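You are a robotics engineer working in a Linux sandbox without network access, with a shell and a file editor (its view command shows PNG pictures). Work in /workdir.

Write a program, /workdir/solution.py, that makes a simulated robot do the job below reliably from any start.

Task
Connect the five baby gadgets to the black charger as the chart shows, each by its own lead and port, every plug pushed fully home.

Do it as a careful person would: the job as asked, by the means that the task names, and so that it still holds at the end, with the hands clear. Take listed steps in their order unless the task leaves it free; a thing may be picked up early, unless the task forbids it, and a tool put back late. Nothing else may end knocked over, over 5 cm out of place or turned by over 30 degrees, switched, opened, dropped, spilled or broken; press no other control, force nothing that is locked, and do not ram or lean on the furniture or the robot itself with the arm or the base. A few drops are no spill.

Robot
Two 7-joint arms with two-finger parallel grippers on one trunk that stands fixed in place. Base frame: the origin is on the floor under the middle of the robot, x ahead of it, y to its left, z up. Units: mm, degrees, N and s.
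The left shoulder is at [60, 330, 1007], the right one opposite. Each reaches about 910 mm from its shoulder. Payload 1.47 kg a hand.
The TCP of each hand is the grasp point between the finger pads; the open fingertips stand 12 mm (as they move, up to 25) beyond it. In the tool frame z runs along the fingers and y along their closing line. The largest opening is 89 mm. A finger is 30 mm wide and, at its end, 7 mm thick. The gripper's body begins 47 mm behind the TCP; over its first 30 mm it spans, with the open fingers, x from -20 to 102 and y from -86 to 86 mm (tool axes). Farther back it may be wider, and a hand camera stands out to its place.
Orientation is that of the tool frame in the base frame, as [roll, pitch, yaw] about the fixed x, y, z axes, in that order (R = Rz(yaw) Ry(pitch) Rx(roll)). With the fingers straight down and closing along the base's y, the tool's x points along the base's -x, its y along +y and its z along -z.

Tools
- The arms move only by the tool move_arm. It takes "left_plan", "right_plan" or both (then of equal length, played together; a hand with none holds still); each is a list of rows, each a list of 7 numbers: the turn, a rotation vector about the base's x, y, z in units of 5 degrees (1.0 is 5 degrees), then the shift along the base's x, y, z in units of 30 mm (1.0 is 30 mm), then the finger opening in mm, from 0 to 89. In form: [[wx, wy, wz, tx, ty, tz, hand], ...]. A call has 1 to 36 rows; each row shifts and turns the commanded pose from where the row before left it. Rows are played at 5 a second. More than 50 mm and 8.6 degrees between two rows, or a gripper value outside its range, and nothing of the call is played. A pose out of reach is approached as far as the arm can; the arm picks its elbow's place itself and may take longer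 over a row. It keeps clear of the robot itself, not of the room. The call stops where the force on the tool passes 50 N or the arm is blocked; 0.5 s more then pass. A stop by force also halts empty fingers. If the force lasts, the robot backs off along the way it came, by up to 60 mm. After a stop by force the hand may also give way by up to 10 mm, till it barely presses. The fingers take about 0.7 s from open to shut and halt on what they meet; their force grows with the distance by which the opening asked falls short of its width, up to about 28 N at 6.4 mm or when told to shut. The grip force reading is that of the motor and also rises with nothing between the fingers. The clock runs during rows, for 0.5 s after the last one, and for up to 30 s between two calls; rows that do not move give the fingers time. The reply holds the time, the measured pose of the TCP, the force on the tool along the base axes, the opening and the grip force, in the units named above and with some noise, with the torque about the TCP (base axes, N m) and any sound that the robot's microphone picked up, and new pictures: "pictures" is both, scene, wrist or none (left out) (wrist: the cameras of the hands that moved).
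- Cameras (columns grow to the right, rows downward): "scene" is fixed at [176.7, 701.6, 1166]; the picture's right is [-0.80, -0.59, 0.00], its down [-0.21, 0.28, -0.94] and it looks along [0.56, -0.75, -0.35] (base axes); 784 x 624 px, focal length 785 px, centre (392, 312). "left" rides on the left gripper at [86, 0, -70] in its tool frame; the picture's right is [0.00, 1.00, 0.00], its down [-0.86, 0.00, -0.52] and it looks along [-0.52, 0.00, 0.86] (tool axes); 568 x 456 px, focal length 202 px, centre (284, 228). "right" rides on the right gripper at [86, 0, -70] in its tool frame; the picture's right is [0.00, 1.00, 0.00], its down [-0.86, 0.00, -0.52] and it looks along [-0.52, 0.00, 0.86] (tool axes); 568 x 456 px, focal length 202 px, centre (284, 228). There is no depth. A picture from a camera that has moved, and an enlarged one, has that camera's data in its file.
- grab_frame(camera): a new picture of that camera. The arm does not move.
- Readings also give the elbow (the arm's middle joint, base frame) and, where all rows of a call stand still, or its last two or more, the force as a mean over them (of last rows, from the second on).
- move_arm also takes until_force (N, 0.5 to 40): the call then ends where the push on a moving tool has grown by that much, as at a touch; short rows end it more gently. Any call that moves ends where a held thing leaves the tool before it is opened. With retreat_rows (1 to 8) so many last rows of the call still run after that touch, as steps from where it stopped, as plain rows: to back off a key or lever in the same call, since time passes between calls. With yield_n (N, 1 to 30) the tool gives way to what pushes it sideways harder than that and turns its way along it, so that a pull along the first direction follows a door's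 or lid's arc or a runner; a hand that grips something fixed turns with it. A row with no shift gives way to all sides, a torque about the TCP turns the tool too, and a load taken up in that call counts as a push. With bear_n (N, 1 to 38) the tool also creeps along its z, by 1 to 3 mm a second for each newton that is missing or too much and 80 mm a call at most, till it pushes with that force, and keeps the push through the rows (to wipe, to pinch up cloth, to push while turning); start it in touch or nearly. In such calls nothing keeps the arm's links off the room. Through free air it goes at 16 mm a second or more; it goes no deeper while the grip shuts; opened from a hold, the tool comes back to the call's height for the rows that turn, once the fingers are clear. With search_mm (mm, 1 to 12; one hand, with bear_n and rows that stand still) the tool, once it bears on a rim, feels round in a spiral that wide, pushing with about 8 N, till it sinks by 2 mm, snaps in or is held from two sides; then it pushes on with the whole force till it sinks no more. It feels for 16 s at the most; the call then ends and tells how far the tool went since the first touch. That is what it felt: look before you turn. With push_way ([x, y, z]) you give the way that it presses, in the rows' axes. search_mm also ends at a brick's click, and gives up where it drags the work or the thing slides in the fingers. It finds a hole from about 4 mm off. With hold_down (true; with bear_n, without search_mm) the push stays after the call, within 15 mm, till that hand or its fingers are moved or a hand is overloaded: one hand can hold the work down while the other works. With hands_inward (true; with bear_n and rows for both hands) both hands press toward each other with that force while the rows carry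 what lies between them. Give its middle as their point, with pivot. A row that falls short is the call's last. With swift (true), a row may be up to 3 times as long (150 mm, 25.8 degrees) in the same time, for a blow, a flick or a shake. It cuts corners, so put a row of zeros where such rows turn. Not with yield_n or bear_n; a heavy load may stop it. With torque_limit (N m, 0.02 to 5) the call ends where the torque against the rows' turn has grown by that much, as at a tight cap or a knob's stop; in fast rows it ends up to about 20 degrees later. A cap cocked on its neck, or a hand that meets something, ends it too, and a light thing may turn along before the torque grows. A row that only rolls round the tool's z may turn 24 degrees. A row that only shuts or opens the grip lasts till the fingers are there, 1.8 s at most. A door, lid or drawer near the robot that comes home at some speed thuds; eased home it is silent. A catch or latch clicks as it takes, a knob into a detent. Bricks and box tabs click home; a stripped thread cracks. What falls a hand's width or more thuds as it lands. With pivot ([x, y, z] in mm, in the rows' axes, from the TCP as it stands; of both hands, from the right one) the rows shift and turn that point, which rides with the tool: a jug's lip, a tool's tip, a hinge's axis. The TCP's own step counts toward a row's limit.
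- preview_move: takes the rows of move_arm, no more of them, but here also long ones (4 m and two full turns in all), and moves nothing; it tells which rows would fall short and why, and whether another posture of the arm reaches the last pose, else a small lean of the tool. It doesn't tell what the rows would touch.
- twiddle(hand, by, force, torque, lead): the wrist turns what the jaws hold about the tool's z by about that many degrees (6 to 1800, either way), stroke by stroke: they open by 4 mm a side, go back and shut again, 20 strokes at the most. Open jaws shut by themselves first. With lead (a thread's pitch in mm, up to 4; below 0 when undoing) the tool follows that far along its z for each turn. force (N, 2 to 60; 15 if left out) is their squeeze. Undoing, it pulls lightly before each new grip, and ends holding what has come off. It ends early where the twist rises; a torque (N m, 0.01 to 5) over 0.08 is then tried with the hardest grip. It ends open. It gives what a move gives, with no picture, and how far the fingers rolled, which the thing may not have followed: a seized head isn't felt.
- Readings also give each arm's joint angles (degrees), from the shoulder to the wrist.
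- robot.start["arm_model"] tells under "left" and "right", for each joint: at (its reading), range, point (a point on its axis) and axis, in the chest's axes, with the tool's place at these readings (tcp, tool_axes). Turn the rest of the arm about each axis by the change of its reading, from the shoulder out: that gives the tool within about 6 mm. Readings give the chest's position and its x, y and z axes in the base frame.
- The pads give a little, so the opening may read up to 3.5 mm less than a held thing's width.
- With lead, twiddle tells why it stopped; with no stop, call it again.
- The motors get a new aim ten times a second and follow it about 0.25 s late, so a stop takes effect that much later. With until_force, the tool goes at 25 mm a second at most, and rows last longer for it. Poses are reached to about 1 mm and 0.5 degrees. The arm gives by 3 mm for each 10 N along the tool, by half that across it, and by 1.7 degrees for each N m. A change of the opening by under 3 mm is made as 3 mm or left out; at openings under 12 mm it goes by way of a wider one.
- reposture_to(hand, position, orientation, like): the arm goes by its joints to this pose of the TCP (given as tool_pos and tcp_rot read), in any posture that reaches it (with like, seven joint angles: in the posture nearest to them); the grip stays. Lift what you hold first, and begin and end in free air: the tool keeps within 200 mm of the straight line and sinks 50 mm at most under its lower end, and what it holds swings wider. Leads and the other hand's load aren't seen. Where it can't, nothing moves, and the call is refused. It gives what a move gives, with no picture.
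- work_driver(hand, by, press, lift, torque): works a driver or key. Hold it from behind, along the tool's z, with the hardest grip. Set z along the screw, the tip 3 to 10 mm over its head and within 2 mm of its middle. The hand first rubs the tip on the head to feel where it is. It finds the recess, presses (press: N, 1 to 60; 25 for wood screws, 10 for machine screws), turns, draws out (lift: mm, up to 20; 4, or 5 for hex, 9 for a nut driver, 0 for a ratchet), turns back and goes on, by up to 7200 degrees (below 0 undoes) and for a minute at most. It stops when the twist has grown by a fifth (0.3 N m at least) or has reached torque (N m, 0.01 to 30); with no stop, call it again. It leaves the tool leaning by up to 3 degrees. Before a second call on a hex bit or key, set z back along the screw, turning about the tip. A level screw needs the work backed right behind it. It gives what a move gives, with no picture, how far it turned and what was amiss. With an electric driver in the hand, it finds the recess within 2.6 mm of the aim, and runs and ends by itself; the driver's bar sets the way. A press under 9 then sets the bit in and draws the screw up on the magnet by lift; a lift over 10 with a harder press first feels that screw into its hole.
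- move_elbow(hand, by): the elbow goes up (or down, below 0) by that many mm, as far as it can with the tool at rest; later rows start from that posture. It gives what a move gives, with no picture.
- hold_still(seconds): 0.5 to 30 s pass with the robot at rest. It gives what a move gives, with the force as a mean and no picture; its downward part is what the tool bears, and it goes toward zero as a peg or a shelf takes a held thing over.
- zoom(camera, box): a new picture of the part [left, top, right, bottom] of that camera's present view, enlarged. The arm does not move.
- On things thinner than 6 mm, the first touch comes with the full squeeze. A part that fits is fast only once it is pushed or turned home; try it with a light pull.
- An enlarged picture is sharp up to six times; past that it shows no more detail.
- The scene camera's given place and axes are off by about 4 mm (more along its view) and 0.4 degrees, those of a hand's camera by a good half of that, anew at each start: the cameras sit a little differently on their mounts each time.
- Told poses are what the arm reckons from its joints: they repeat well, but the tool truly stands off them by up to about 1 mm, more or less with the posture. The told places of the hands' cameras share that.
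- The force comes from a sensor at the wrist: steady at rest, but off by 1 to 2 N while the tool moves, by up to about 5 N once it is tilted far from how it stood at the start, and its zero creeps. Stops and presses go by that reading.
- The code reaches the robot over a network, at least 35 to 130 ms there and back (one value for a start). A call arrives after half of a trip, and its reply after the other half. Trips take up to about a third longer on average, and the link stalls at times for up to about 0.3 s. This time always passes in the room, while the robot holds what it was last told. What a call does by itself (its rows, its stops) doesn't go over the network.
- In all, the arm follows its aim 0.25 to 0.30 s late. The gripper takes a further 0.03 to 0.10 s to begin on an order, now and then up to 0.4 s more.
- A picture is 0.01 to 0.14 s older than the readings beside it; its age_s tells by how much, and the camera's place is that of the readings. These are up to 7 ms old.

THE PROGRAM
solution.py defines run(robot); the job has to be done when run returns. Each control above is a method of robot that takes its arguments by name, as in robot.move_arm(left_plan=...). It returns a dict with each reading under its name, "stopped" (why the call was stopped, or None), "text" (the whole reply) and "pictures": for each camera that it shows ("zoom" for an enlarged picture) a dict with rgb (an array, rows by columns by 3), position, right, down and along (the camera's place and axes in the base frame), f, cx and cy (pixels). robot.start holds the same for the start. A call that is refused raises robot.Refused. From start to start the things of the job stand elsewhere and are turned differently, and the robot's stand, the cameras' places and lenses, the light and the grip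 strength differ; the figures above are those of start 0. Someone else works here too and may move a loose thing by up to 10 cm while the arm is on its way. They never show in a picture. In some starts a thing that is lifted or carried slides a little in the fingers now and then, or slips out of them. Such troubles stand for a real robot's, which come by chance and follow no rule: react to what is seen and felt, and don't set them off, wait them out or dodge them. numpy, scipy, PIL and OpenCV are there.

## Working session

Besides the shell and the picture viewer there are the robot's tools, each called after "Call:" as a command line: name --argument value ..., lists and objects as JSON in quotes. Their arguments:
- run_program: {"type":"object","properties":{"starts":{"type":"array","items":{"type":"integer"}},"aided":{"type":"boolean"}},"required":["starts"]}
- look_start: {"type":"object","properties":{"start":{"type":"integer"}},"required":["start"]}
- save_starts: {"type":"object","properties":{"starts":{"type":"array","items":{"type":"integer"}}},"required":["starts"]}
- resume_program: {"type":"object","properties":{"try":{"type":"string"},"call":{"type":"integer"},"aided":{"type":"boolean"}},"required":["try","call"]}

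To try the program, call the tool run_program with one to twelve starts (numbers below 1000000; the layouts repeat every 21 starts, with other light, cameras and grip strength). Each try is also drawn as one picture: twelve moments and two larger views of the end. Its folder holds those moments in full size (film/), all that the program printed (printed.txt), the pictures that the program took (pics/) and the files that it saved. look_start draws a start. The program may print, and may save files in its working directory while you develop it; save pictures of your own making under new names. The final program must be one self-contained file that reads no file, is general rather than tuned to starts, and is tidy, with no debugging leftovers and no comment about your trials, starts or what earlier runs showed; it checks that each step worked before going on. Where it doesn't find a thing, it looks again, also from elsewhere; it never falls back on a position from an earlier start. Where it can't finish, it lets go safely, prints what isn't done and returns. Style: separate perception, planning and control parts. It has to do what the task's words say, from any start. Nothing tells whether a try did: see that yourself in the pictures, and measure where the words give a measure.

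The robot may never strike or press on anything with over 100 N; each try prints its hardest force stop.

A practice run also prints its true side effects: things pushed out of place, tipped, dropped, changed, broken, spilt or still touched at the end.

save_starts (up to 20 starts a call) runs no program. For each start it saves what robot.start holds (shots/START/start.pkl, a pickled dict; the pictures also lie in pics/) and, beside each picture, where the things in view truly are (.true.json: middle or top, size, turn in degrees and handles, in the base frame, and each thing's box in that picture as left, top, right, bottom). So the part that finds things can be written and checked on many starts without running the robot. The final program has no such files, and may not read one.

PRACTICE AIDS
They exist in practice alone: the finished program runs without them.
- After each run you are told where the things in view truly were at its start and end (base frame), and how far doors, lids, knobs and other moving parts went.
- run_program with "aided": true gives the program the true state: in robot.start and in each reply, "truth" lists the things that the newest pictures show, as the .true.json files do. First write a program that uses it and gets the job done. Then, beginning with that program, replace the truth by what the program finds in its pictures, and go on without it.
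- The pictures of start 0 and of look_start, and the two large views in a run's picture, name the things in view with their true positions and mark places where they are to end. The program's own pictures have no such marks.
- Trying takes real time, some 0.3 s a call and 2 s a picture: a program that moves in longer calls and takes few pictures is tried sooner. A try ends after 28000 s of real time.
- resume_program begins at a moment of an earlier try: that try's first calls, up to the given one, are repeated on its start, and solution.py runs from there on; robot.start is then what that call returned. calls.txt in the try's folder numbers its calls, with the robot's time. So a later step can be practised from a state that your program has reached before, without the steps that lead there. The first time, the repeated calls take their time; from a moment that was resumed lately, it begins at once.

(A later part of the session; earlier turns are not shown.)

```bash
cd /workdir && ls && wc -l src/*.py && cat src/p3_planning.py
```

```text
an1.py
an2.py
base0.py
base1.py
build.py
cal1.py
dev.py
e.py
ed.py
ev.py
firsts.py
forces.py
grasps.py
inits.py
kin.py
lg.sh
mont.py
pa.py
pics
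runs
shots
show.py
solution.py
src
src_v1
src_v2
src_v3
src_v31
src_v32
src_v33
src_v34
st.py
start0
t.py
t_cmp.py
t_cmp2.py
t_held.py
t_masks.py
t_plan.py
t_plan2.py
tails.npy
tails.py
util.py
v
x1.py
x2.py
x3.py
x4.py
x5.py
    57 src/devtail.py
   109 src/p0_geometry.py
   216 src/p1_perception.py
   332 src/p2_scene.py
   629 src/p3_planning.py
   400 src/p4_control.py
   492 src/p5_job.py
  2235 total
# ---------------------------------------------------------------------------------------------
# Planning: what goes where, and in which order
# ---------------------------------------------------------------------------------------------

SHOULDER = np.array([60.0, 330.0])
WRIST_BEHIND_HAND = 245.0
WRIST_REACH = 715.0
CHARGER_HEIGHT = 74.0
GADGET_HEIGHT = 165.0
# A depth is a distance in front of the row of sockets.
TABLE_DEPTH = 200.0
HANGING_DEPTH = 80.0
STAGING_DEPTH = 120.0
BEND_DEPTH = 130.0
LEAST_HAND_GAP = 220.0
MOST_MOVES = 9


@dataclass(eq=False)
class Connection:
    """One plug and the socket that it belongs in."""
    colour: str
    size: str
    socket: Socket
    home: bool = False
    snapped: bool = False
    tries: int = 0

    def __str__(self):
        return f"{self.size} {self.colour} plug"

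    @property
    def seat(self):
        """Where the middle of the plug is once it is home."""
        return self.socket.position - (PLUG_LENGTH / 2, 0, 0)


@dataclass(eq=False)
class Lead:
    """A lead with its two connections, the places at which taking hold of it has failed, and
    (place, size) of the plugs that have been looked at closely."""
    colour: str
    ends: tuple
    length: float = 250.0
    moves: int = 0
    bad_places: list = field(default_factory=list)
    known_sizes: list = field(default_factory=list)

    def __str__(self):
        return f"{self.colour} lead"

    def other(self, end):
        return self.ends[self.ends[0] is end]

    @property
    def is_tied(self):
        return any(end.home for end in self.ends)

    @property
    def tether(self):
        """How far the loose plug can lie from the bend of the cord that leaves the other one's socket."""
        return np.sqrt((self.length - 57) ** 2 - (BEND_DEPTH - PLUG_LENGTH / 2) ** 2)

    def loop(self):
        """How the cord will lie once both plugs are home."""
        first, last = (end.seat[:2] for end in self.ends)
        share = np.linspace(0, 1, 80)[:, None]
        weights = (1 - share) ** (3, 2, 1, 0) * share ** (0, 1, 2, 3) * (1, 3, 3, 1)
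        bows = [weights @ [first, first - (out, 0), last - (out, 0), last] for out in range(100, 260, 10)]
        return min(bows, key=lambda bow: abs(np.linalg.norm(np.diff(bow, axis=0), axis=1).sum() + 8 - self.length))


@dataclass
class Bench:
    """The table's height and the row of sockets, from the robot's left to its right."""
    table: float
    sockets: list

    @property
    def ports(self):
        return [socket for socket in self.sockets if socket.kind == "port"]

    @property
    def gadgets(self):
        return [socket for socket in self.sockets if socket.kind != "port"]

    @property
    def middle(self):
        return (self.sockets[0].position[1] + self.sockets[-1].position[1]) / 2

    @property
    def line(self):
        """Slope and offset of the line along which most of the fronts stand."""
        x, y, _ = np.transpose([socket.position for socket in self.gadgets])
        slope = np.median([(x[i] - x[k]) / (y[i] - y[k]) for i in range(len(x)) for k in range(i)])
        return slope, np.median(x - slope * y)

    @property
    def yaw(self):
        return -np.degrees(np.arctan(self.line[0]))

    @property
    def standing_out(self):
        return [socket for socket in self.sockets if np.polyval(self.line, socket.position[1]) - socket.position[0] > 2.5]

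    def slide(self, socket, y):
        """Takes over that a socket has moved along the row, and with a port the whole charger."""
        shift = (0, y - socket.position[1], 0)
        for moved in self.ports if socket.kind == "port" else [socket]:
            moved.position = moved.position + shift

    def relocate(self, sockets, found):
        """Takes over what was found for these sockets; tells whether each of them was among it."""
        costs = np.array([[np.sum(((old.position - new.position) * (1, 1, 30)) ** 2)
                           + 1e6 * ((old.kind == "port") != (new.kind == "port")) for new in found] for old in sockets])
        rows, columns = linear_sum_assignment(costs.reshape(len(sockets), len(found)))
        if len(rows) < len(sockets) or np.any(costs[rows, columns] > 120 ** 2):
            return False
        shifts = [found[column].position - old.position for old, column in zip(sockets, columns) if old.kind == "port"]
        for port in self.ports if shifts else ():
            port.position = port.position + np.mean(shifts, axis=0)
        for old, column in zip(sockets, columns):
            old.position, old.kind, old.label = found[column].position, found[column].kind, found[column].label
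        return True

    def face(self, y):
        """How far ahead the fronts of the gadgets stand."""
        x, ys, _ = np.transpose([socket.position for socket in self.sockets[::-1]])
        return np.interp(y, ys, x)

    def depth(self, points):
        return self.face(points[..., 1]) - points[..., 0]

    def clearance(self, points):
        """The least distance by which points stay in front of the gadgets or above them."""
        over_charger = np.abs(points[:, 1] - self.ports[2].position[1]) < 3 * PORT_PITCH - 6
        top = self.table + np.where(over_charger, CHARGER_HEIGHT, GADGET_HEIGHT)
        return np.maximum(self.depth(points), points[:, 2] - top).min()


def assign_sockets(chart, bench):
    """The leads with the sockets that the chart gives them; None if its names can't be told apart."""
    likeness = np.array([[word_likeness(word, socket.label) for socket in bench.gadgets] for _, word in chart])
    rows, columns = linear_sum_assignment(-likeness)
    note("likeness", columns, (100 * likeness[rows, columns]).round())  #DEV
    if np.sort(likeness[rows, columns])[1] < 0.6:
        return None
    return [Lead(colour, (Connection(colour, "large", port), Connection(colour, "small", bench.gadgets[column])))
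            for (colour, _), port, column in zip(chart, bench.ports, columns)]


def match_plugs(lead, table_map):
    """{open connection: sighting} for a lead's loose plugs; reopens a connection whose plug has come out."""
    seen = [sighting for sighting in table_map.plugs(lead.colour)
            if not any(end.home and table_map.shadows(sighting, end.seat) for end in lead.ends)]
    for end in lead.ends:
        if end.home and not table_map.shows(lead.colour, end.seat): note("  not seen at home", end)  #DEV
        if end.home and len(seen) > sum(not e.home for e in lead.ends) and not table_map.shows(lead.colour, end.seat):
            distances = [np.linalg.norm(sighting.pose[:2] - end.seat[:2]) for sighting in seen]
            # A plug that has snapped in takes its gadget along sooner than it comes out.
            end.home = end.snapped and min(distances) < 80
            if end.home:
                del seen[np.argmin(distances)]
    waiting = [end for end in lead.ends if not end.home]

    def mismatch(end, sighting):
        sizes = [size for place, size in lead.known_sizes if np.linalg.norm(place - sighting.pose[:2]) < 15]
        width = PLUG_WIDTH[sizes[-1]] if sizes else sighting.breadth - 0.5
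        return (width - PLUG_WIDTH[end.size]) ** 2 + 0.005 * abs(sighting.pose[1] - end.seat[1])

    costs = np.array([[mismatch(end, sighting) for sighting in seen] for end in waiting], float)
    matched = {waiting[row]: seen[column]
               for row, column in zip(*linear_sum_assignment(costs.reshape(len(waiting), len(seen))))}
    if len(matched) == 2:
        first, second = (sighting.pose[:2] for sighting in matched.values())
        lead.length = max(lead.length, np.linalg.norm(first - second))
    return matched


def plug_places(lead, sightings, table_map):
    """Where a lead's loose plugs lie. One that is hidden is put at the far end of its cord, a bad place."""
    places = {end: sightings[end].pose[:2] for end in lead.ends if end in sightings}
    cord = table_map.points(lead.colour)
    for end in lead.ends:
        if not end.home and end not in places and len(cord):
            other = lead.other(end)
            places[end] = cord[np.linalg.norm(cord - places.get(other, other.seat[:2]), axis=1).argmax()]
            lead.bad_places.append(places[end])
            note("  hidden", end, places[end])  #DEV
    return places


def nearness(places, points, margin):
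    """1 for places within the margin of any of the points, and 0 for those well beyond it."""
    if len(points) == 0:
        return np.zeros(places.shape[:-1])
    return np.exp(-(np.maximum(cKDTree(points).query(places)[0] - margin, 0) / 11) ** 2)


def ramp(value, start, width):
    return np.maximum((value - start) / width, 0)


def overreach(side, places):
    """The trouble of places that are far from an arm's shoulder."""
    return ramp(np.linalg.norm(places - SHOULDER * [1, side], axis=-1), WRIST_REACH - 40, 15)


def hanging_leg(connection):
    """Points under the part of a plugged-in cord that doesn't rest on the table."""
    return connection.socket.position[:2] - np.outer(np.arange(0, HANGING_DEPTH, 5), (1, 0))


def bend(connection):
    return connection.socket.position[:2] - (BEND_DEPTH, 0)


@dataclass
class Obstacle:
    """A lead as it is in the way of the others: (points, margin, weight) parts, and its loop if closed."""
    parts: list
    loop: np.ndarray = None

    def crowding(self, places):
        return np.max([weight * nearness(places, points, margin) for points, margin, weight in self.parts], axis=0)

    def encloses(self, places):
        x, y = self.loop[np.argsort(self.loop[:, 1])].T
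        return places[..., 0] > np.interp(places[..., 1], y, x, left=np.inf, right=np.inf) - 6

    def snag(self, places, anchors, goal):
        """How badly a cord from places to anchors, lying under the loop, would wrap it on the way to goal."""
        if self.loop is None:
            return 0.0
        cords = np.linspace(places, anchors + 0 * places, 16)
        doubled_back = (cords[..., 1] - goal[1]) * np.sign(places[:, 1] - goal[1])
        passed = self.encloses(cords) & (np.abs(cords[..., 1] - goal[1]) < np.abs(places[:, 1] - goal[1]) + 1)
        return np.minimum(ramp(np.max(doubled_back * passed, axis=0), 10, 60), 1.2)


class Layings:
    """Many ways at once of laying down a straight lead that runs along y: each turns and shifts it."""

    def __init__(self, centres, slants):
        self.centres = centres
        self.rotations = Rotation.from_euler("z", slants[:, None], degrees=True).as_matrix()[:, :2, :2]

    def laid(self, points):
        return np.einsum("nij,...j->...ni", self.rotations, points) + self.centres

    def origins(self, places):
        return np.einsum("nji,nj->ni", self.rotations, places - self.centres)


@dataclass
class LaidObstacle(Obstacle):
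    """A straight lead as it is in the way after each of the layings."""
    layings: Layings = None

    def crowding(self, places):
        return super().crowding(self.layings.origins(places))


@dataclass(eq=False)
class Drag:
    """Taking a lead by its cord, at grip, and shifting it over the table."""
    lead: Lead
    grip: np.ndarray
    shift: np.ndarray


@dataclass(eq=False)
class Lift:
    """Taking a lead by its plugs, at grips, with the left and the right hand, and laying them at goals."""
    lead: Lead
    grips: np.ndarray
    goals: np.ndarray
    slant: float


class Forecast:
    """Finds the order of the leads in which they hook, bury and snag one another least.

    places holds where the plug of each open connection lies. A trouble of 1 is about a failed try.
    """

    def __init__(self, leads, places, table_map, bench):
        self.places, self.table_map, self.bench = places, table_map, bench
        self.open = [lead for lead in leads if any(end in places for end in lead.ends)]
        self.now = {lead: self.as_it_lies(lead) for lead in leads}
        self.closed = {lead: Obstacle([(lead.loop(), 16, 1.0), *((hanging_leg(end), 20, 1.5) for end in lead.ends)],
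                                      lead.loop()) for lead in self.open}
        self.crossings = {(upper, lower): 1.0 for lower in self.open for colour in table_map.lying_on(lower.colour)
                          for upper in leads if upper.colour == colour}
        self.troubles = {lead: self.trouble(lead, self.loose_places(lead), self.now, self.crossings)
                         for lead in self.open}

    def loose_places(self, lead):
        return {end: self.places[end][None] for end in lead.ends if end in self.places}

    def as_it_lies(self, lead):
        home = [end for end in lead.ends if end.home]
        cord = self.table_map.points(lead.colour)
        cord = cord[self.bench.depth(cord) > HANGING_DEPTH - 20] if len(home) == 2 else cord
        parts = [(cord, 14, 1.0) if home else (cord, 11, 0.35),
                 ([self.places[end] for end in lead.ends if end in self.places], 25, 1.0),
                 *((hanging_leg(end), 20, 1.5) for end in home)]
        return Obstacle(parts, lead.loop() if len(home) == 2 else None)

    def remoteness(self, places):
        """The trouble of places at the table's edge or too far aside for the cameras."""
        return (ramp(self.bench.depth(places), TABLE_DEPTH - 15, 15)
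                + ramp(np.abs(places[..., 1] - self.bench.middle), 470, 40))

    def awkwardness(self, lead, places):
        """The trouble of taking hold at places, whatever the other leads do."""
        depth = self.bench.depth(places)
        return (np.minimum(ramp(-depth, -44, 12), 1.5) + ramp(-depth, -64, 150) + self.remoteness(places)
                + sum(0.7 * nearness(places, [bad], 12) for bad in lead.bad_places))

    def entanglement(self, lead, other, crossings):
        """The trouble of moving a lead along the table while it lies under the other one, or on it."""
        return (2.0 * (other in self.open) * crossings.get((other, lead), 0)
                + 0.7 * (not lead.is_tied) * crossings.get((lead, other), 0))

    def trouble(self, lead, places, now, crossings):
        """For candidate places of a lead's loose plugs: a function that, given the leads that are closed
        before it, tells the trouble of beginning with either end."""
        others = [other for other in now if other is not lead]
        own, by_other = {}, {}
        for first, place in places.items():
            second = lead.other(first)
            picks = [(first, place, places.get(second, bend(second)))]
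< truncated lines 392-428 >
...      return None, np.inf
        steps = np.array([(x, y) for x in range(-90, 91, 15) for y in range(-200, 201, 20) if np.hypot(x, y) > 25])
        grips, shifts = np.repeat(cord, len(steps), axis=0), np.tile(steps, (len(cord), 1))
        goals = grips + shifts
        others = {other: obstacle for other, obstacle in self.now.items() if other is not lead}
        legs = [point for other in self.now for end in other.ends if end.home for point in hanging_leg(end)]
        effort = (0.55 + 0.2 * lead.moves + 0.001 * np.linalg.norm(shifts, axis=1) + self.awkwardness(lead, grips)
                  + self.awkwardness(lead, goals) + 1.5 * nearness(np.linspace(grips, goals, 8), legs, 20).max(axis=0)
                  + ramp(-self.bench.depth(grips), -56, 12))
        for other, obstacle in others.items():
            effort += (2 * obstacle.crowding(grips) + 0.5 * obstacle.crowding(goals)
                       + 1.5 * nearness(grips, self.table_map.points(other.colour), 4)
                       + self.entanglement(lead, other, self.crossings))
        places = {}
        for end in lead.ends:
            if end in loose:
                piece = np.linalg.norm(self.places[end] - grips, axis=1)
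                offset = self.places[end] - goals
                distance = np.maximum(np.linalg.norm(offset, axis=1), 1)
                trailed = goals + offset * np.minimum(piece / distance, 1)[:, None]
                # A short piece of cord is stiff enough to push its plug along; a long one may bow.
                pushed = self.places[end] + shifts
                places[end] = np.where(piece[:, None] < 90, pushed, trailed)
                effort += (piece >= 90) * ramp(piece - distance, 30, 120) + self.remoteness(places[end])
                effort += 0.5 * np.minimum(self.remoteness(pushed), 1)
                effort += 0.5 * sum(obstacle.crowding(places[end]) for obstacle in others.values())
            elif end.home:
                piece = lead.length - np.linalg.norm(self.places[loose[0]] - grips, axis=1)
                effort += ramp(np.linalg.norm(goals - end.seat[:2], axis=1) - piece, -70, 15)
        crossings = {pair: 1.0 for pair in self.crossings if lead not in pair}
        troubles = {**self.troubles, lead: self.trouble(lead, places, self.now, crossings)}
        totals = effort + reduce(np.minimum, self.totals(troubles).values())
        best = totals.argmin()
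        return Drag(lead, grips[best], shifts[best]), totals[best]

    def best_lift(self, lead):
        """As best_drag, for lifting a lead that is loose at both ends, with nothing on it, and laying it straight."""
        if not all(end in self.places for end in lead.ends) or any(lower is lead for _, lower in self.crossings):
            return None, np.inf
        ends = sorted(lead.ends, key=lambda end: -self.places[end][1])
        grips = np.array([self.places[end] for end in ends])
        length = np.linalg.norm(grips[0] - grips[1]) + np.clip(self.table_map.slack(lead.colour, *grips) - 1.5, 0, 30)
        straight = np.linspace((0, length / 2), (0, -length / 2), 60)
        depths, ys, slants = (part.ravel() for part in np.meshgrid(
            np.arange(70, TABLE_DEPTH - 10, 8), self.bench.middle + np.arange(-360, 361, 20), (0, 3, -3, 7, -7, 12, -12)))
        layings = Layings(np.column_stack([self.bench.face(ys) - depths, ys]), slants)
        cords = layings.laid(straight)
        others = [other for other in self.now if other is not lead]
        effort = (0.3 + 0.2 * lead.moves + 0.0003 * np.abs(ys - grips[:, 1].mean())
                  + ramp(grips[1, 1] - grips[0, 1], -LEAST_HAND_GAP, 10) + self.remoteness(cords - (10, 0)).max(axis=0))
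        for side, grip, goal in zip((1, -1), grips[:, None], cords[[0, -1]]):
            effort += self.awkwardness(lead, grip) + overreach(side, grip) + overreach(side, goal)
            effort += ramp(-self.bench.depth(goal), -72, 12)
            effort += sum(0.7 * self.now[other].crowding(grip) + 0.5 * self.now[other].crowding(goal) for other in others)
        crossings = {pair: 1.0 for pair in self.crossings if lead not in pair}
        for other in others:
            crossings[lead, other] = nearness(cords[::2], self.table_map.points(other.colour), 7).max(axis=0)
            effort += 0.8 * crossings[lead, other]
        now = {**self.now, lead: LaidObstacle([(straight, 14, 0.35), (straight[[0, -1]], 25, 1.0)], layings=layings)}
        troubles = {other: self.trouble(other, self.loose_places(other), now, crossings) for other in self.open}
        troubles[lead] = self.trouble(lead, dict(zip(ends, cords[[0, -1]])), now, crossings)
        totals = effort + reduce(np.minimum, self.totals(troubles).values())
        best = totals.argmin()
        return Lift(lead, grips, cords[[0, -1], best], slants[best]), totals[best]

    def staging_poses(self, lead, plug, socket):
        """Where a lead's plug can be laid down on the way to its socket, the farthest along first."""
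        offsets = np.array([(ahead, aside) for ahead in range(-40, 31, 10) for aside in range(-60, 61, 10)])
        springback = np.array([(0, 0), (0, 20), (0, -20), (15, 0), (-15, 0)])[:, None]
        poses = []
        for way, turn in ((1, 1), (1, 0.6), (1, 0.3), (1, 0), (0.5, 0.6), (0.5, 0)):
            y = plug[1] + way * (socket.position[1] - plug[1])
            places = offsets + (self.bench.face(y) - STAGING_DEPTH, y)
            costs = 0.003 * np.linalg.norm(offsets, axis=1)
            for obstacle in (obstacle for other, obstacle in self.now.items() if other is not lead):
                costs += obstacle.crowding(places + springback).mean(axis=0)
                if obstacle.loop is not None:
                    costs += 0.6 * obstacle.encloses(places)
            poses.append(np.array([*places[costs.argmin()], plug[2], (1 - turn) * plug[3], 0, 0]))
        return poses

    def next_action(self):
        """The connection to make next, or a drag or lift that is better done first."""
        totals = self.totals(self.troubles)
        order = min(totals, key=totals.get)
        note("order", totals[order], *[f"{lead.colour[0]}:" + "/".join(f"{e.size[0]}{v[0]:.1f}" for e, v in self.troubles[lead](order[:i]).items()) for i, lead in enumerate(order)], *[u.colour[0] + ">" + l.colour[0] for u, l in self.crossings])  #DEV
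        first = self.troubles[order[0]](())
        options = [(min(first, key=first.get), totals[order][0])]
        options += [best(lead) for lead in self.open if lead.moves < MOST_MOVES for best in (self.best_lift, self.best_drag)]
        note("  options", *[f"{type(a).__name__[0]}{a.lead.colour[0]}{v:.2f}" for a, v in options[1:] if v < options[0][1] + 0.3])  #DEV
        return min(options, key=lambda option: option[1])[0]


# ---------------------------------------------------------------------------------------------
# Planning: grasps and paths
# ---------------------------------------------------------------------------------------------

# The hand leans back from the gadgets, which are taller than the charger.
GRASP_TILT = {"large": 7.0, "small": 12.0}
PLUG_STICKS_OUT = 4.5
CARRY_HEIGHT = 82.0
LIFT_HEIGHT = 90.0
STAND_OFF = 30.0
# How far the arm aims beyond the plug's seat in a hard push.
PUSH_STRAIN = 20.0


@dataclass
class Grasp:
    pose: np.ndarray
    opening: float
    cost: float
    over_cord: bool


def raised(pose, by):
    """The pose, lifted the way that the hand leans sideways."""
    return shifted(pose, *(by * frame(yaw=pose[3], roll=pose[5])[:3, 2]))


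def hand_hull(pose, opening):
    """The outermost points of a hand."""
    half = opening / 2
    profile = [(15, half + 7, -FINGER_REACH), (15, half + 18, 20), (12, half + 28, 28), (12, half + 37, 35),
               (12, 0.5 * half + 50, 38), (12, 0.6 * half + 57, 41), (20, 53, 47), (20, 53, 110)]
    points = [(fore * x, side * y, z) for x, y, z in profile for fore in (1, -1) for side in (1, -1)]
    points += [(x, side * 20, z) for x, z in ((58, 80), (-108, 63)) for side in (1, -1)]
    return transform(frame(*pose), points)


def pose_around(plug, opening, tilt, lean, floor):
    """The hand's pose with the plug between its fingers and their lowest corner at floor."""
    front = transform(frame(tilt=tilt), (FINGER_HALF_WIDTH, 0, -FINGER_REACH))
    leaning = frame(*plug[:4], 0, lean)
    pose = pose_of(leaning @ frame(PLUG_LENGTH / 2 - PLUG_STICKS_OUT - front[0], 0, -front[2], tilt=tilt), plug[3])
    return raised(pose, (floor - hand_hull(pose, opening)[:, 2].min()) / leaning[2, 2])


def plan_grasp(thing, width, tilt, bench, cords=(), plugs=()):
    """The best way to put the fingers round a plug or a cord of that width; None if there is no room.

    cords and plugs are points on those of the other leads.
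    """
    def under_fingers(points, opening):
        x, y = ((np.reshape(points, (-1, 2)) - thing[:2]) @ frame(yaw=thing[3])[:2, :2]).T
        middle = PLUG_LENGTH / 2 - PLUG_STICKS_OUT - FINGER_HALF_WIDTH
        return np.sum((np.abs(x - middle) < FINGER_HALF_WIDTH + 1) & (np.abs(y) < opening / 2 + FINGER_THICKNESS + 1))

    options = []
    for lean in (0, 4, -4, 8, -8, 12, -12, 16, -16):
        for play in (12, 8, 5):
            opening = width + play + 6 * abs(np.sin(np.radians(lean)))
            pose = pose_around(thing, opening, tilt, lean, bench.table)
            if bench.clearance(hand_hull(pose, opening)) > 2.5 and under_fingers(plugs, opening) < 12:
                covered = under_fingers(cords, opening)
                cost = 0.5 * (abs(lean) + np.sqrt(covered) + under_fingers(plugs, opening)) + 0.2 * (12 - play)
                options.append(Grasp(pose, opening, cost, covered > 25))
    return min(options, key=lambda grasp: grasp.cost, default=None)


def other_leads(table_map, colour):
    """Points on the cords, and points on the plugs, of all leads but this one."""
    others = [other for other in LEAD_COLOURS if other != colour]
    plugs = [transform(frame(*plug.pose), (x, y, 0))[:2] for other in others for plug in table_map.plugs(other)
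             for x in range(-14, 22) for y in np.arange(1 - plug.breadth / 2, plug.breadth / 2)]
    return np.concatenate([table_map.points(other) for other in others]), plugs


def plan_cord_grasp(table_map, colour, point, heading, bench):
    """The grasp of a lead's bare cord next to a point, with about that yaw; None if there is none."""
    piece = table_map.cord_near(colour, point)
    if piece is None:
        return None
    cord = np.array([*piece[0], bench.table + CORD_THICKNESS / 2, unwrap(piece[1], heading, 180), 0, 0])
    return plan_grasp(cord, CORD_THICKNESS, 0, bench, *other_leads(table_map, colour))


def plan_lifting_grasp(table_map, colour, point, heading, bench):
    """The upright grasp of a lead's plug next to a point, with about that yaw; None if there is none."""
    seen = table_map.plug_near(colour, point)
    if seen is None:
        return None
    plug = np.array([*seen.pose[:3], unwrap(seen.pose[3], heading, 180), 0, 0])
    return plan_grasp(plug, seen.breadth, 0, bench, *other_leads(table_map, colour))


def drag_goal(pose, shift, bench):
    """The pose, shifted as far as the gadgets leave room, with the fingertips above the loose plugs."""
    goal = shifted(pose, *shift, PLUG_THICKNESS + 2)
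    return shifted(goal, x=min(bench.clearance(hand_hull(goal, CORD_THICKNESS + 12)) - 3, 0))


def lifting_paths(poses, lift, bench):
    """The ways of two hands, from the poses in which they hold a lead's plugs to just above their new places."""
    paths = []
    for pose, grip, goal in zip(poses, lift.grips, lift.goals):
        end = drag_goal(shifted(pose, yaw=unwrap(90 + lift.slant, pose[3], 180) - pose[3]), goal - grip, bench)
        paths.append([raised(pose, LIFT_HEIGHT), raised(end, LIFT_HEIGHT - end[2] + pose[2]), end])
    return paths


def rolling_paths(plug, bench):
    """The ways in which the fingertips can take a plug that stands on its side and lay it on its broad face."""
    def rolled(yaw, angle, height):
        start = pose_around(shifted(plug, yaw=yaw), PLUG_THICKNESS, 0, 0, bench.table + 7.5)
        hand = np.linalg.inv(frame(*plug[:4])) @ frame(*start)
        pose = pose_of(frame(*plug[:4], 0, angle) @ hand, start[3])
        return shifted(pose, z=bench.table + height - hand_hull(pose, PLUG_THICKNESS + 8)[:, 2].min())

    # It is turned farther than needed at first, so that the whole lead turns over with it.
    steps = ((0, 150), (0, 7.5), (0, 25), (45, 22), (80, 14), (54, 14), (54, -3))
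    paths = [[rolled(yaw, way * angle, height) for angle, height in steps] for yaw in (0, 180) for way in (1, -1)]
    return [path for path in paths if min(bench.clearance(hand_hull(pose, PLUG_THICKNESS + 12)) for pose in path) > 2.5]


def plug_in_socket(position, yaw, gap):
    """The frame of a plug that is lined up with a socket, with that gap before its body."""
    return frame(*position, yaw) @ frame(-PLUG_LENGTH / 2 - gap)


def unwound_yaw(lead, connection, yaw):
    """The plug's yaw, counted so that turning it to zero lays its cord in a plain bow."""
    return unwrap(yaw, 45 * np.sign(connection.seat[1] - lead.other(connection).seat[1]))


def strain(side, pose):
    """How hard an arm finds a pose: 0 where it is easy, about 1 and more at its limits."""
    wrist = transform(frame(*pose), (0, 0, WRIST_BEHIND_HAND))[:2] - SHOULDER * [1, side]
    last_joint = side * (pose[3] - np.degrees(np.arctan2(wrist[1], wrist[0]))) - 180
    return max(np.linalg.norm(wrist) - WRIST_REACH + 50, 0) / 50 + max(abs(last_joint) - 170, 0) / 40


def ways_to_reach(paths):
    """(side, path) for the paths with whole turns added to their yaw, the easiest first."""
    ways = [(side, [shifted(pose, yaw=turn) for pose in path])
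            for path in paths for side in (1, -1) for turn in (-360, 0, 360)]
    costs = [np.mean([strain(side, pose) - 3e-5 * side * pose[1] for pose in path]) for side, path in ways]
    return [ways[index] for index in np.argsort(costs, kind="stable") if costs[index] < 2]


def carry_path(start, goal, bench):
    """From near the table up, over what is plugged in already, and down to the goal."""
    def above(pose):
        return np.array([min(pose[0], bench.face(pose[1]) - 80), pose[1], bench.table + CARRY_HEIGHT, *pose[3:]])

    return [above(start), above(goal), goal]


def moving_path(plug, grasp, goals, bench):
    """Roughly the whole way of a hand, from high above a lying plug to where that plug has the goal frames."""
    hand = np.linalg.inv(frame(*plug)) @ frame(*grasp.pose)
    poses = [pose_of(goal @ hand, plug[3] / 2) for goal in goals]
    return [raised(grasp.pose, 170), grasp.pose, *carry_path(grasp.pose, poses[0], bench), *poses[1:]]


def connecting_path(plug, grasp, socket, bench):
    goals = [plug_in_socket(socket.position, bench.yaw, gap) for gap in (STAND_OFF + 10, -PUSH_STRAIN)]
    return moving_path(plug, grasp, goals, bench)
```

```bash
cd /workdir && cat src/p5_job.py
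```

```text
# ---------------------------------------------------------------------------------------------
# The job
# ---------------------------------------------------------------------------------------------

MOST_TRIES = 10
MOST_BROKEN_ROUNDS = 8


class Job:
    def __init__(self, robot):
        self.arms = {1: Arm(robot, "left"), -1: Arm(robot, "right")}
        self.table = None
        self.bench = None
        self.leads = []
        self.row_in_doubt = False
        self.setbacks = 0
        self.attempted = None

    @property
    def connections(self):
        return [end for lead in self.leads for end in lead.ends]

    @property
    def empty_sockets(self):
        taken = [connection.socket for connection in self.connections if connection.home]
        return [socket for socket in self.bench.sockets if socket not in taken]

    # Moving the hands about

    def lookout(self, side, y=None):
        y = self.bench.middle + side * 250 if y is None else y
        return np.array([self.bench.face(y) - 50, y, self.bench.table + 230, 0, -5, 0])

    def place_hands(self, poses, settle=0):
        """Brings the hands of {side: pose} to these poses in free air, however their yaw is wound."""
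        goals = {}
        for side, pose in poses.items():
            arm = self.arms[side]
            goal = shifted(pose, yaw=unwrap(pose[3], arm.pose[3]) - pose[3])
            goals[arm] = goal if strain(side, goal) < 0.6 else np.array(pose, float)
        for arm in move_together(goals, settle):
            if not arm.reposture(poses[arm.side]):
                raise Setback(f"the {arm.name} hand can't reach its lookout")

    def untwist_arms(self):
        """Brings an arm that has wound itself into an awkward posture back to the plain one."""
        rests = {side: shifted(self.lookout(side), x=-110, z=40) for side in self.arms}
        for side, arm in self.arms.items():
            if arm.is_contorted:
                self.place_hands(rests)
                arm.reposture(rests[side])

    def make_room(self, arm, poses):
        """Moves the other hand out of the way of these poses."""
        other = self.arms[-arm.side]
        nearest = max(other.side * transform(frame(*pose), (0, 0, up))[1] for pose in poses for up in (0, 200))
        if other.side * other.pose[1] < nearest + 290:
            self.place_hands({other.side: self.lookout(other.side, other.side * (nearest + 300))})

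    def choose_arm(self, paths):
        """An arm that can follow one of the paths, and that path with its yaw wound to suit the arm."""
        for side, path in ways_to_reach(paths)[:6]:
            self.make_room(self.arms[side], path)
            if can_follow({self.arms[side]: path}):
                return self.arms[side], path
        raise OutOfReach("neither arm reaches it")

    def set_down(self, arm, play=26):
        """Lays what a hand grips on the table, clear of the sockets, and opens the fingers by play.

        With less play a plug that its bent cord turns would wedge between them.
        """
        back = shifted(arm.pose, x=min(self.bench.face(arm.pose[1]) - 75 - arm.pose[0], 0))
        height = hand_hull(back, arm.width)[:, 2].min() - self.bench.table
        arm.feel(back, force=HARDEST_TUG, pace=SLOW)
        arm.feel(shifted(arm.pose, z=1 - height), force=3, pace=SLOW)
        arm.grip(arm.width + play)

    def withdraw(self, arm):
        """Takes a hand up and away from the things on the table, empty, and opens it."""
        if arm.opening == 0:
            self.set_down(arm)
        if arm.pose[2] < self.bench.table + 150:
            clear = pose_of(frame(*arm.pose) @ frame(z=25), arm.pose[3])
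            clear = raised(clear, max(self.bench.table + 75 - clear[2], 0))
            back = min(self.bench.face(clear[1]) - 70, clear[0])
            arm.move(clear, pace=CAREFUL, within=40)
            arm.move(np.array([back, clear[1], self.bench.table + 170, clear[3], 5, 0]), within=np.inf)
        arm.opening = WIDE_OPEN

    # Getting to know the table

    def get_bearings(self):
        """Checks the cameras against the fingers and finds the height of the table."""
        height = min(arm.robot.start[f"{arm.name}_tool_pos"][2] for arm in self.arms.values()) - 40
        unchecked = list(self.arms.values())
        for ahead, aside in ((550, 210), (510, 150), (590, 270), (550, 100)):
            poses = {side: np.array([ahead, side * aside, height, 0, -20, 0]) for side in self.arms}
            for side, arm in self.arms.items():
                arm.reposture(poses[side])
            self.place_hands(poses, settle=1)
            for arm in list(unchecked):
                arm.correction = np.eye(4)
                view = arm.look(transform(frame(*arm.pose), (0, 0, 5)), 2.25)
                correction = camera_correction(view, arm.width)
                note("correction", arm.name, None if correction is None else pose_of(correction)); dump("cal", view=view, op=arm.read("grip_width"))  #DEV
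                if correction is not None:
                    arm.correction = correction
                    unchecked.remove(arm)
            table = table_height(*(arm.look() for arm in self.arms.values()))
            note("table", table)  #DEV
            if table is not None and not unchecked:
                return table
        raise Setback("the leads or the fingers could not be made out")

    def row_scans(self, table, ahead, middle):
        """Gives the empty sockets that are seen along the row, each time from other places."""
        for back, shift in ((0, 0), (35, 40), (-25, -40), (70, -20)):
            views = []
            for step in (-140, 0, 140):
                self.place_hands({side: (ahead - 115 - back, middle + shift + side * 210 + step, table + 190, 0, 12, 0)
                                  for side in self.arms}, settle=1)
                views += [arm.look((ahead, arm.pose[1], table + 10), 2.0) for arm in self.arms.values()]
            sockets = find_sockets(views, table)
            note("sockets", *[(k.kind[0], k.position.round(1).tolist()) for k in sockets]); dump("row", views=views, table=table)  #DEV
            yield sockets
            if sockets:
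                ahead = np.median([socket.position[0] for socket in sockets])

    def find_row(self, table):
        for sockets in self.row_scans(table, ahead=690, middle=0):
            if sockets:
                x, _, z = np.median([socket.position for socket in sockets], axis=0)
                bench = Bench(z - SOCKET_HEIGHT, [socket for socket in sockets if abs(socket.position[0] - x) < 40
                                                  and abs(socket.position[2] - z) < 3])
                if len(bench.ports) == len(bench.gadgets) == len(LEAD_COLOURS):
                    return bench
        raise Setback("not all sockets were found")

    def update_row(self):
        """Measures the empty sockets anew."""
        bench = self.bench
        self.untwist_arms()
        for found in self.row_scans(bench.table, bench.line[1], bench.middle):
            if bench.relocate(self.empty_sockets, found):
                return
        raise Setback("not all sockets were found again")

    def seat(self, position):
        """Slides a gadget, or the charger, back till it stands square against the rail."""
        x, y, _ = position
        arm = self.arms[1 if y > 0 else -1]
        before = np.array([x - 42, y, self.bench.table + 49, unwrap(0, arm.pose[3]), 25, 0])
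        above = shifted(before, x=-25, z=45)
        self.make_room(arm, [before])
        arm.move(shifted(above, z=max(arm.pose[2] - above[2] - 60, 0)), above, before, opening=40)
        arm.feel(shifted(before, x=150), force=16, pace=(3, 1))
        note("  seat", position, arm.pose, arm.read("ft_force"))  #DEV
        arm.move(shifted(arm.pose, x=-12), above)

    def square_row(self, sockets):
        """Seats the things that these sockets belong to, and again any that still stand out."""
        bench = self.bench
        for _ in range(3):
            things = [socket for socket in bench.gadgets if socket in sockets and socket in self.empty_sockets]
            if any(port in sockets for port in bench.ports):
                things += [bench.ports[index] for index in (2, 1, 3, 0, 4) if bench.ports[index] in self.empty_sockets][:1]
            if not things:
                return
            self.untwist_arms()
            for side, arm in self.arms.items():
                for socket in sorted(things, key=lambda socket: abs(socket.position[1])):
                    if (socket.position[1] > 0) == (side > 0):
                        self.seat(socket.position)
                self.withdraw(arm)
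            self.update_row()
            sockets = bench.standing_out

    def read_leads(self):
        arm, bench = self.arms[1], self.bench
        y = bench.ports[2].position[1]
        for aside, up, tilt in ((130, 350, 45), (70, 330, 42), (20, 310, 48)):
            pose = np.array([bench.face(y) - 75, y + aside, bench.table + up, 0, tilt, 0])
            self.make_room(arm, [pose])
            self.place_hands({1: pose})
            view = arm.look((bench.face(y) + 190, y, bench.table + 220), 2.0)
            dump("chart", view=view)  #DEV
            chart = read_chart(view)
            leads = chart and assign_sockets(chart, bench)
            if leads:
                return leads
        raise Setback("the chart could not be read")

    def survey(self):
        """Maps the leads on the table, from other places after each setback."""
        bench = self.bench
        aside, back = ((0, 0), (50, 20), (-50, -10))[self.setbacks % 3]
        self.untwist_arms()
        self.place_hands({side: shifted(self.lookout(side), x=-back, y=aside) for side in self.arms})
        views = [arm.look((bench.face(arm.pose[1]) - 120, arm.pose[1] + half, bench.table), 2.4)
                 for arm in self.arms.values() for half in (-150, 150)]
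        face = bench.face(bench.middle)
        dump("survey", views=views, bench=bench, leads=self.leads)  #DEV
        return TableMap(views, bench.table, (face - 260, bench.middle - 560), (face - 4, bench.middle + 560))

    def look_down(self, arm, grasp_pose, point):
        """Maps the table round a point, from above the pose in which the hand is to take hold there."""
        over = raised(grasp_pose, 110)
        arm.move(shifted(over, z=60), over, opening=50, settle=1)
        high = np.minimum(point[:2] + 110, (self.bench.face(point[1]) - 3, np.inf))
        return TableMap([arm.look(point[:3], 2.8)], self.bench.table, point[:2] - 110, high)

    # Laying a lead out better

    def take(self, arm, planner, colour, grip, pose, widths):
        """Looks at a lead round a point, from above about that pose, and grips it as the planner says."""
        self.attempted = grip
        near = self.look_down(arm, pose, np.append(grip, self.bench.table))
        grasp = planner(near, colour, grip, pose[3], self.bench)
        if grasp is None:
            dump("lost", views=near.views, plug=grip, colour=colour, bench=self.bench)  #DEV
            raise Setback("there is no place to take hold")
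        arm.land(grasp, spare_cords=widths[0] > CORD_THICKNESS)
        arm.close(np.mean(widths))
        note("  took", arm.width)  #DEV
        if not widths[0] < arm.width < widths[1]:
            arm.grip(grasp.opening)
            raise Setback("the fingers are not closed on it alone")

    def drag(self, drag, table_map):
        """Takes a lead by its cord and shifts it over the table."""
        bench, colour = self.bench, drag.lead.colour
        self.attempted = drag.grip
        grasps = [plan_cord_grasp(table_map, colour, drag.grip, heading, bench) for heading in (0, 180)]
        arm, (_, pose, _) = self.choose_arm([[raised(grasp.pose, 170), grasp.pose, drag_goal(grasp.pose, drag.shift, bench)]
                                             for grasp in grasps if grasp])
        note("pick", "Drag", colour, arm.name, drag.grip, drag.shift, pose)  #DEV
        self.take(arm, plan_cord_grasp, colour, drag.grip, pose, (0.5, CORD_THICKNESS + 2))
        carry({arm: [drag_goal(arm.pose, (0, 0), bench), drag_goal(arm.pose, drag.shift, bench)]})
        self.set_down(arm, play=12)

    def lift(self, lift, table_map):
        """Takes a lead by both plugs, with the cameras turned outward, and lays it down elsewhere."""
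        bench, colour, arms = self.bench, lift.lead.colour, list(self.arms.values())
        note("pick", "Hoist", colour, "both", lift.grips.ravel(), lift.goals.ravel(), lift.slant, np.linalg.norm(np.diff(lift.goals, axis=0)) - np.linalg.norm(np.diff(lift.grips, axis=0)))  #DEV
        poses = []
        for arm, grip in zip(arms, lift.grips):
            self.attempted = grip
            grasp = plan_lifting_grasp(table_map, colour, grip, 270 * arm.side, bench)
            if grasp is None:
                raise Setback("there is no place to take hold")
            poses.append(grasp.pose)
        if not can_follow({arm: [raised(pose, 170), pose, *path]
                           for arm, pose, path in zip(arms, poses, lifting_paths(poses, lift, bench))}):
            raise OutOfReach("the hands can't lift it together")
        if move_together({arm: raised(pose, 170) for arm, pose in zip(arms, poses)}):
            raise Setback("the hands did not get above it")
        for arm, grip, pose in zip(arms, lift.grips, poses):
            self.take(arm, plan_lifting_grasp, colour, grip, pose, (PLUG_THICKNESS - 2, PLUG_WIDTH["large"] + 3))
        carry(dict(zip(arms, lifting_paths([arm.pose for arm in arms], lift, bench))))
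        dump("lifted", views=[arm.look() for arm in arms])  #DEV
        for arm in arms:
            self.set_down(arm, play=12)

    def roll_over(self, plug):
        """Lays a plug that stands on its side on its broad face."""
        arm, (high, start, *rolling, resting) = self.choose_arm(rolling_paths(plug, self.bench))
        note("  roll", arm.name, start, resting)  #DEV
        arm.move(high, raised(start, 30), opening=PLUG_THICKNESS + 12)
        if arm.feel(start, force=3, pace=SLOW):
            raise Setback("the fingers came down on something")
        arm.grip(0)
        if abs(arm.width - PLUG_THICKNESS) > 2:
            note("  width", arm.width)  #DEV
            raise Setback("the fingers are not closed on the plug alone")
        for pose in rolling:
            if arm.feel(pose, force=8, pace=CAREFUL):
                note("  roll stopped", arm.pose, arm.read("ft_force"), arm.reply["stopped"])  #DEV
                break
            dump("roll", view=arm.look())  #DEV
        arm.feel(resting, force=3, pace=CREEP)
        # The lower finger stays where it is as the hand opens, and is then drawn from under the plug.
        _, across, up = frame(*arm.pose)[:3, :3].T
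        opened = shifted(arm.pose, *(4.5 * np.sign(across[2]) * across))
        arm.opening = PLUG_THICKNESS + 8
        arm.press(opened, opened, opened, shifted(opened, *(30 * up[:2]), 3))

    # Making a connection

    def inspect(self, arm, lead, plug, grasp_pose):
        """Looks at a plug from above and from close by; gives its shape, its pose and a map round it."""
        near = self.look_down(arm, grasp_pose, plug)
        sighting, views = near.plug_near(lead.colour, plug), list(near.views)
        if sighting is None:
            dump("lost", views=near.views, plug=plug, colour=lead.colour, bench=self.bench)  #DEV
            raise Setback("it is no longer where it was")
        sighting.pose[3] = unwrap(sighting.pose[3], plug[3], 180)
        sizes = [end.size for end in lead.ends if not end.home]
        shape, plug, support = fit_lying_plug(views, sighting, sizes)
        over = plan_grasp(plug, shape.width, GRASP_TILT[shape.size], self.bench)
        if over is not None:
            arm.move(raised(over.pose, 30), opening=over.opening + 8, settle=2)
            views.append(arm.look(plug[:3], 5.0))
            shape, plug, support = fit_lying_plug(views, sighting, sizes)
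        dump("lying", views=views, sighting=sighting, bench=self.bench, shape=shape, plug=plug)  #DEV
        if support < 0.35:
            raise Setback("it can't be made out")
        if lies_across(views[-1], lead.colour, shape, plug):
            raise Setback("another lead lies on it")
        return shape, plug, near

    def close_on(self, arm, colour, shape, plug, opening):
        """Grips the plug between the fingers, once more if it doesn't sit where it should."""
        height = arm.pose[2]
        for last in (False, False, True):
            arm.close(shape.width)
            view = arm.look(transform(frame(*arm.pose), (0, 0, -FINGER_REACH)), 5.0)
            hold = Hold(arm, colour, shape, pose_of(np.linalg.inv(view.hand) @ frame(*plug)))
            hold.measure(view)
            if last or 2.5 < hold.sticks_out < 8:
                return hold
            note("  regrip", hold.sticks_out)  #DEV
            plug = hold.plug
            arm.press(shifted(arm.pose, z=height - arm.pose[2]), pace=CREEP)
            arm.grip(opening)
            arm.press(advanced(arm.pose, hold.sticks_out - PLUG_STICKS_OUT), pace=CREEP)

    def lay_down(self, hold, pose):
        """Carries a held plug to where it is to lie with that pose, and lets go."""
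        note("  lay down", pose)  #DEV
        goal = hold.hand_for(frame(*shifted(pose, z=20)), pose[3])
        carry({hold.arm: carry_path(hold.arm.pose, goal, self.bench)})
        self.set_down(hold.arm)

    def plug_in(self, hold, connection, turn):
        """Carries a held plug to its socket, pushes it home and lets go; False if it must be gripped anew."""
        arm, bench, socket = hold.arm, self.bench, connection.socket
        tip = TIP_LENGTH[socket.kind]

        def hand_at(position, gap):
            return hold.hand_for(plug_in_socket(position, bench.yaw, tip + gap), turn)

        carry({arm: carry_path(arm.pose, hand_at(socket.position, STAND_OFF), bench)})
        for _ in range(2):
            arm.move(hand_at(socket.position, STAND_OFF), pace=SLOW, settle=2, within=4)
            view = arm.look(0.6 * hold.plug[:3] + 0.4 * socket.position, 4.6)
            if not (hold.measure(view) and hold.is_sound):
                return False
            position = refine_socket(view, socket, bench.yaw)
            if position is None:
                break
            bench.slide(socket, position[1])
            insertion = Insertion(hold, tip)
            for gap in (14, 5):
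                arm.move(hand_at(position, gap), pace=SLOW, within=4)
            note("  aim", hand_at(position, 0)[0] % 100, arm.measured(turn) - hand_at(position, 5)); mark("before push")  #DEV
            if insertion.run():
                connection.home, connection.snapped = True, arm.heard_snap
                arm.grip(hold.shape.width + 8)
                return True
            dump("missed", view=arm.look(position, 6))  #DEV
            arm.press(shifted(arm.pose, x=-20))
        note("PRINT socket missed")  #DEV
        self.row_in_doubt = True
        return False

    def choose_route(self, plug, grasp, socket, stages):
        """An arm for a lying plug, the whole turns that it adds to the yaw, one of the stages at which it can
        lay the plug down, and whether it can also take the plug all the way into its socket."""
        routes = [(connecting_path(plug, grasp, socket, self.bench), stages[0], True),
                  *((moving_path(plug, grasp, [frame(*stage)], self.bench), stage, False) for stage in stages)]
        for path, stage, direct in routes:
            try:
                arm, wound = self.choose_arm([path])
            except OutOfReach:
                continue
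            turn = wound[0][3] - path[0][3]
            return arm, turn, shifted(stage, yaw=turn), direct
        raise OutOfReach("neither arm reaches it")

    def connect(self, lead, connection, sighting, forecast):
        """One try at a plug: it ends at home, or lying on the table for the next try."""
        bench, tilt = self.bench, GRASP_TILT[connection.size]
        plug = np.array([*sighting.pose[:3], unwound_yaw(lead, connection, sighting.pose[3]), 0, 0])
        grasp = plan_grasp(plug, PLUG_WIDTH[connection.size], tilt, bench)
        if grasp is None:
            raise Setback("there is no room for the fingers")
        stages = forecast.staging_poses(lead, plug, connection.socket)
        arm, turn, stage, direct = self.choose_route(plug, grasp, connection.socket, stages)
        note("pick", connection, arm.name, turn, "" if direct else "MOVE")  #DEV
        shape, plug, near = self.inspect(arm, lead, shifted(plug, yaw=turn), shifted(grasp.pose, yaw=turn))
        if shape.on_side and not (connection.socket.kind == "round" and lead.other(connection).home):
            self.withdraw(arm)
            self.roll_over(plug)
            return
        lead.known_sizes.append((plug[:2], shape.size))
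        if shape.size != connection.size:
            note("PRINT other one")  #DEV
            return
        grasp = plan_grasp(plug, shape.width, tilt, bench, *other_leads(near, lead.colour))
        if grasp is None:
            raise Setback("there is no room for the fingers")
        arm.land(grasp, spare_cords=True)
        hold = self.close_on(arm, lead.colour, shape, plug, grasp.opening)
        arm.press(advanced(arm.pose, -10, 5), raised(advanced(arm.pose, -10), 22))
        if not (direct and hold.is_sound and self.plug_in(hold, connection, turn)):
            self.lay_down(hold, stage)
            lead.known_sizes.append((stage[:2], shape.size))

    # The whole

    def prepare(self):
        self.table = self.table or self.get_bearings()
        if self.bench is None:
            self.bench = self.find_row(self.table)
            self.row_in_doubt = True
            self.square_row(self.bench.sockets)
            self.row_in_doubt = False
        self.leads = self.read_leads()

    def act(self, table_map, sightings, places):
        """Does what is best done next, and remembers where that fails."""
        forecast = Forecast(self.leads, places, table_map, self.bench)
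        action = forecast.next_action()
        lead = next(lead for lead in self.leads if action in lead.ends) if isinstance(action, Connection) else action.lead
        try:
            if isinstance(action, Connection):
                action.tries += 1
                self.attempted = places[action]
                if action not in sightings:
                    raise Setback("its plug is not to be seen")
                self.connect(lead, action, sightings[action], forecast)
            else:
                lead.moves += 1
                (self.lift if isinstance(action, Lift) else self.drag)(action, table_map)
        except Setback as setback:
            self.setbacks += 1
            self.row_in_doubt |= isinstance(setback, Caught)
            lead.bad_places.append(self.attempted)
            print(f"{lead}: {setback}")

    def clear_hands(self):
        for arm in self.arms.values() if self.bench else ():
            self.withdraw(arm)

    def round(self):
        """Surveys the table and does one thing; tells whether there was anything left to try."""
        self.clear_hands()
        if not self.leads:
            self.prepare()
        checkpoint(self)  #DEV
        if self.row_in_doubt:
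            self.row_in_doubt = False
            self.update_row()
            self.square_row(self.bench.standing_out)
        table_map = self.survey()
        sightings = {end: seen for lead in self.leads for end, seen in match_plugs(lead, table_map).items()}
        note("survey", *[f"{c.size[0]}{c.colour[0]}{s.pose[[0, 1, 3]].round().astype(int).tolist()}{s.breadth:.0f}" for c, s in sightings.items()])  #DEV
        if all(end.home or end.tries >= MOST_TRIES for end in self.connections):
            return False
        places = {end: place for lead in self.leads for end, place in plug_places(lead, sightings, table_map).items()
                  if end.tries < MOST_TRIES}
        if not places:
            raise Setback("the loose leads are not to be seen")
        self.act(table_map, sightings, places)
        return True

    def work(self):
        for _ in range(MOST_BROKEN_ROUNDS):
            try:
                while self.round():
                    pass
                return
            except Setback as setback:
                self.setbacks += 1
                print(setback)

    def finish(self):
        """Leaves the hands empty and clear, and tells what isn't done."""
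        try:
            self.clear_hands()
        except Setback as setback:
            print(setback)
        undone = [str(end) for end in self.connections if not (end.home and end.snapped)] if self.leads else ["all plugs"]
        print("Not pushed home: " + ", ".join(undone) if undone else "All ten plugs are home.")


def run(robot):
    job = Job(robot)
    restore(job)  #DEV
    job.work()
    job.finish()
```

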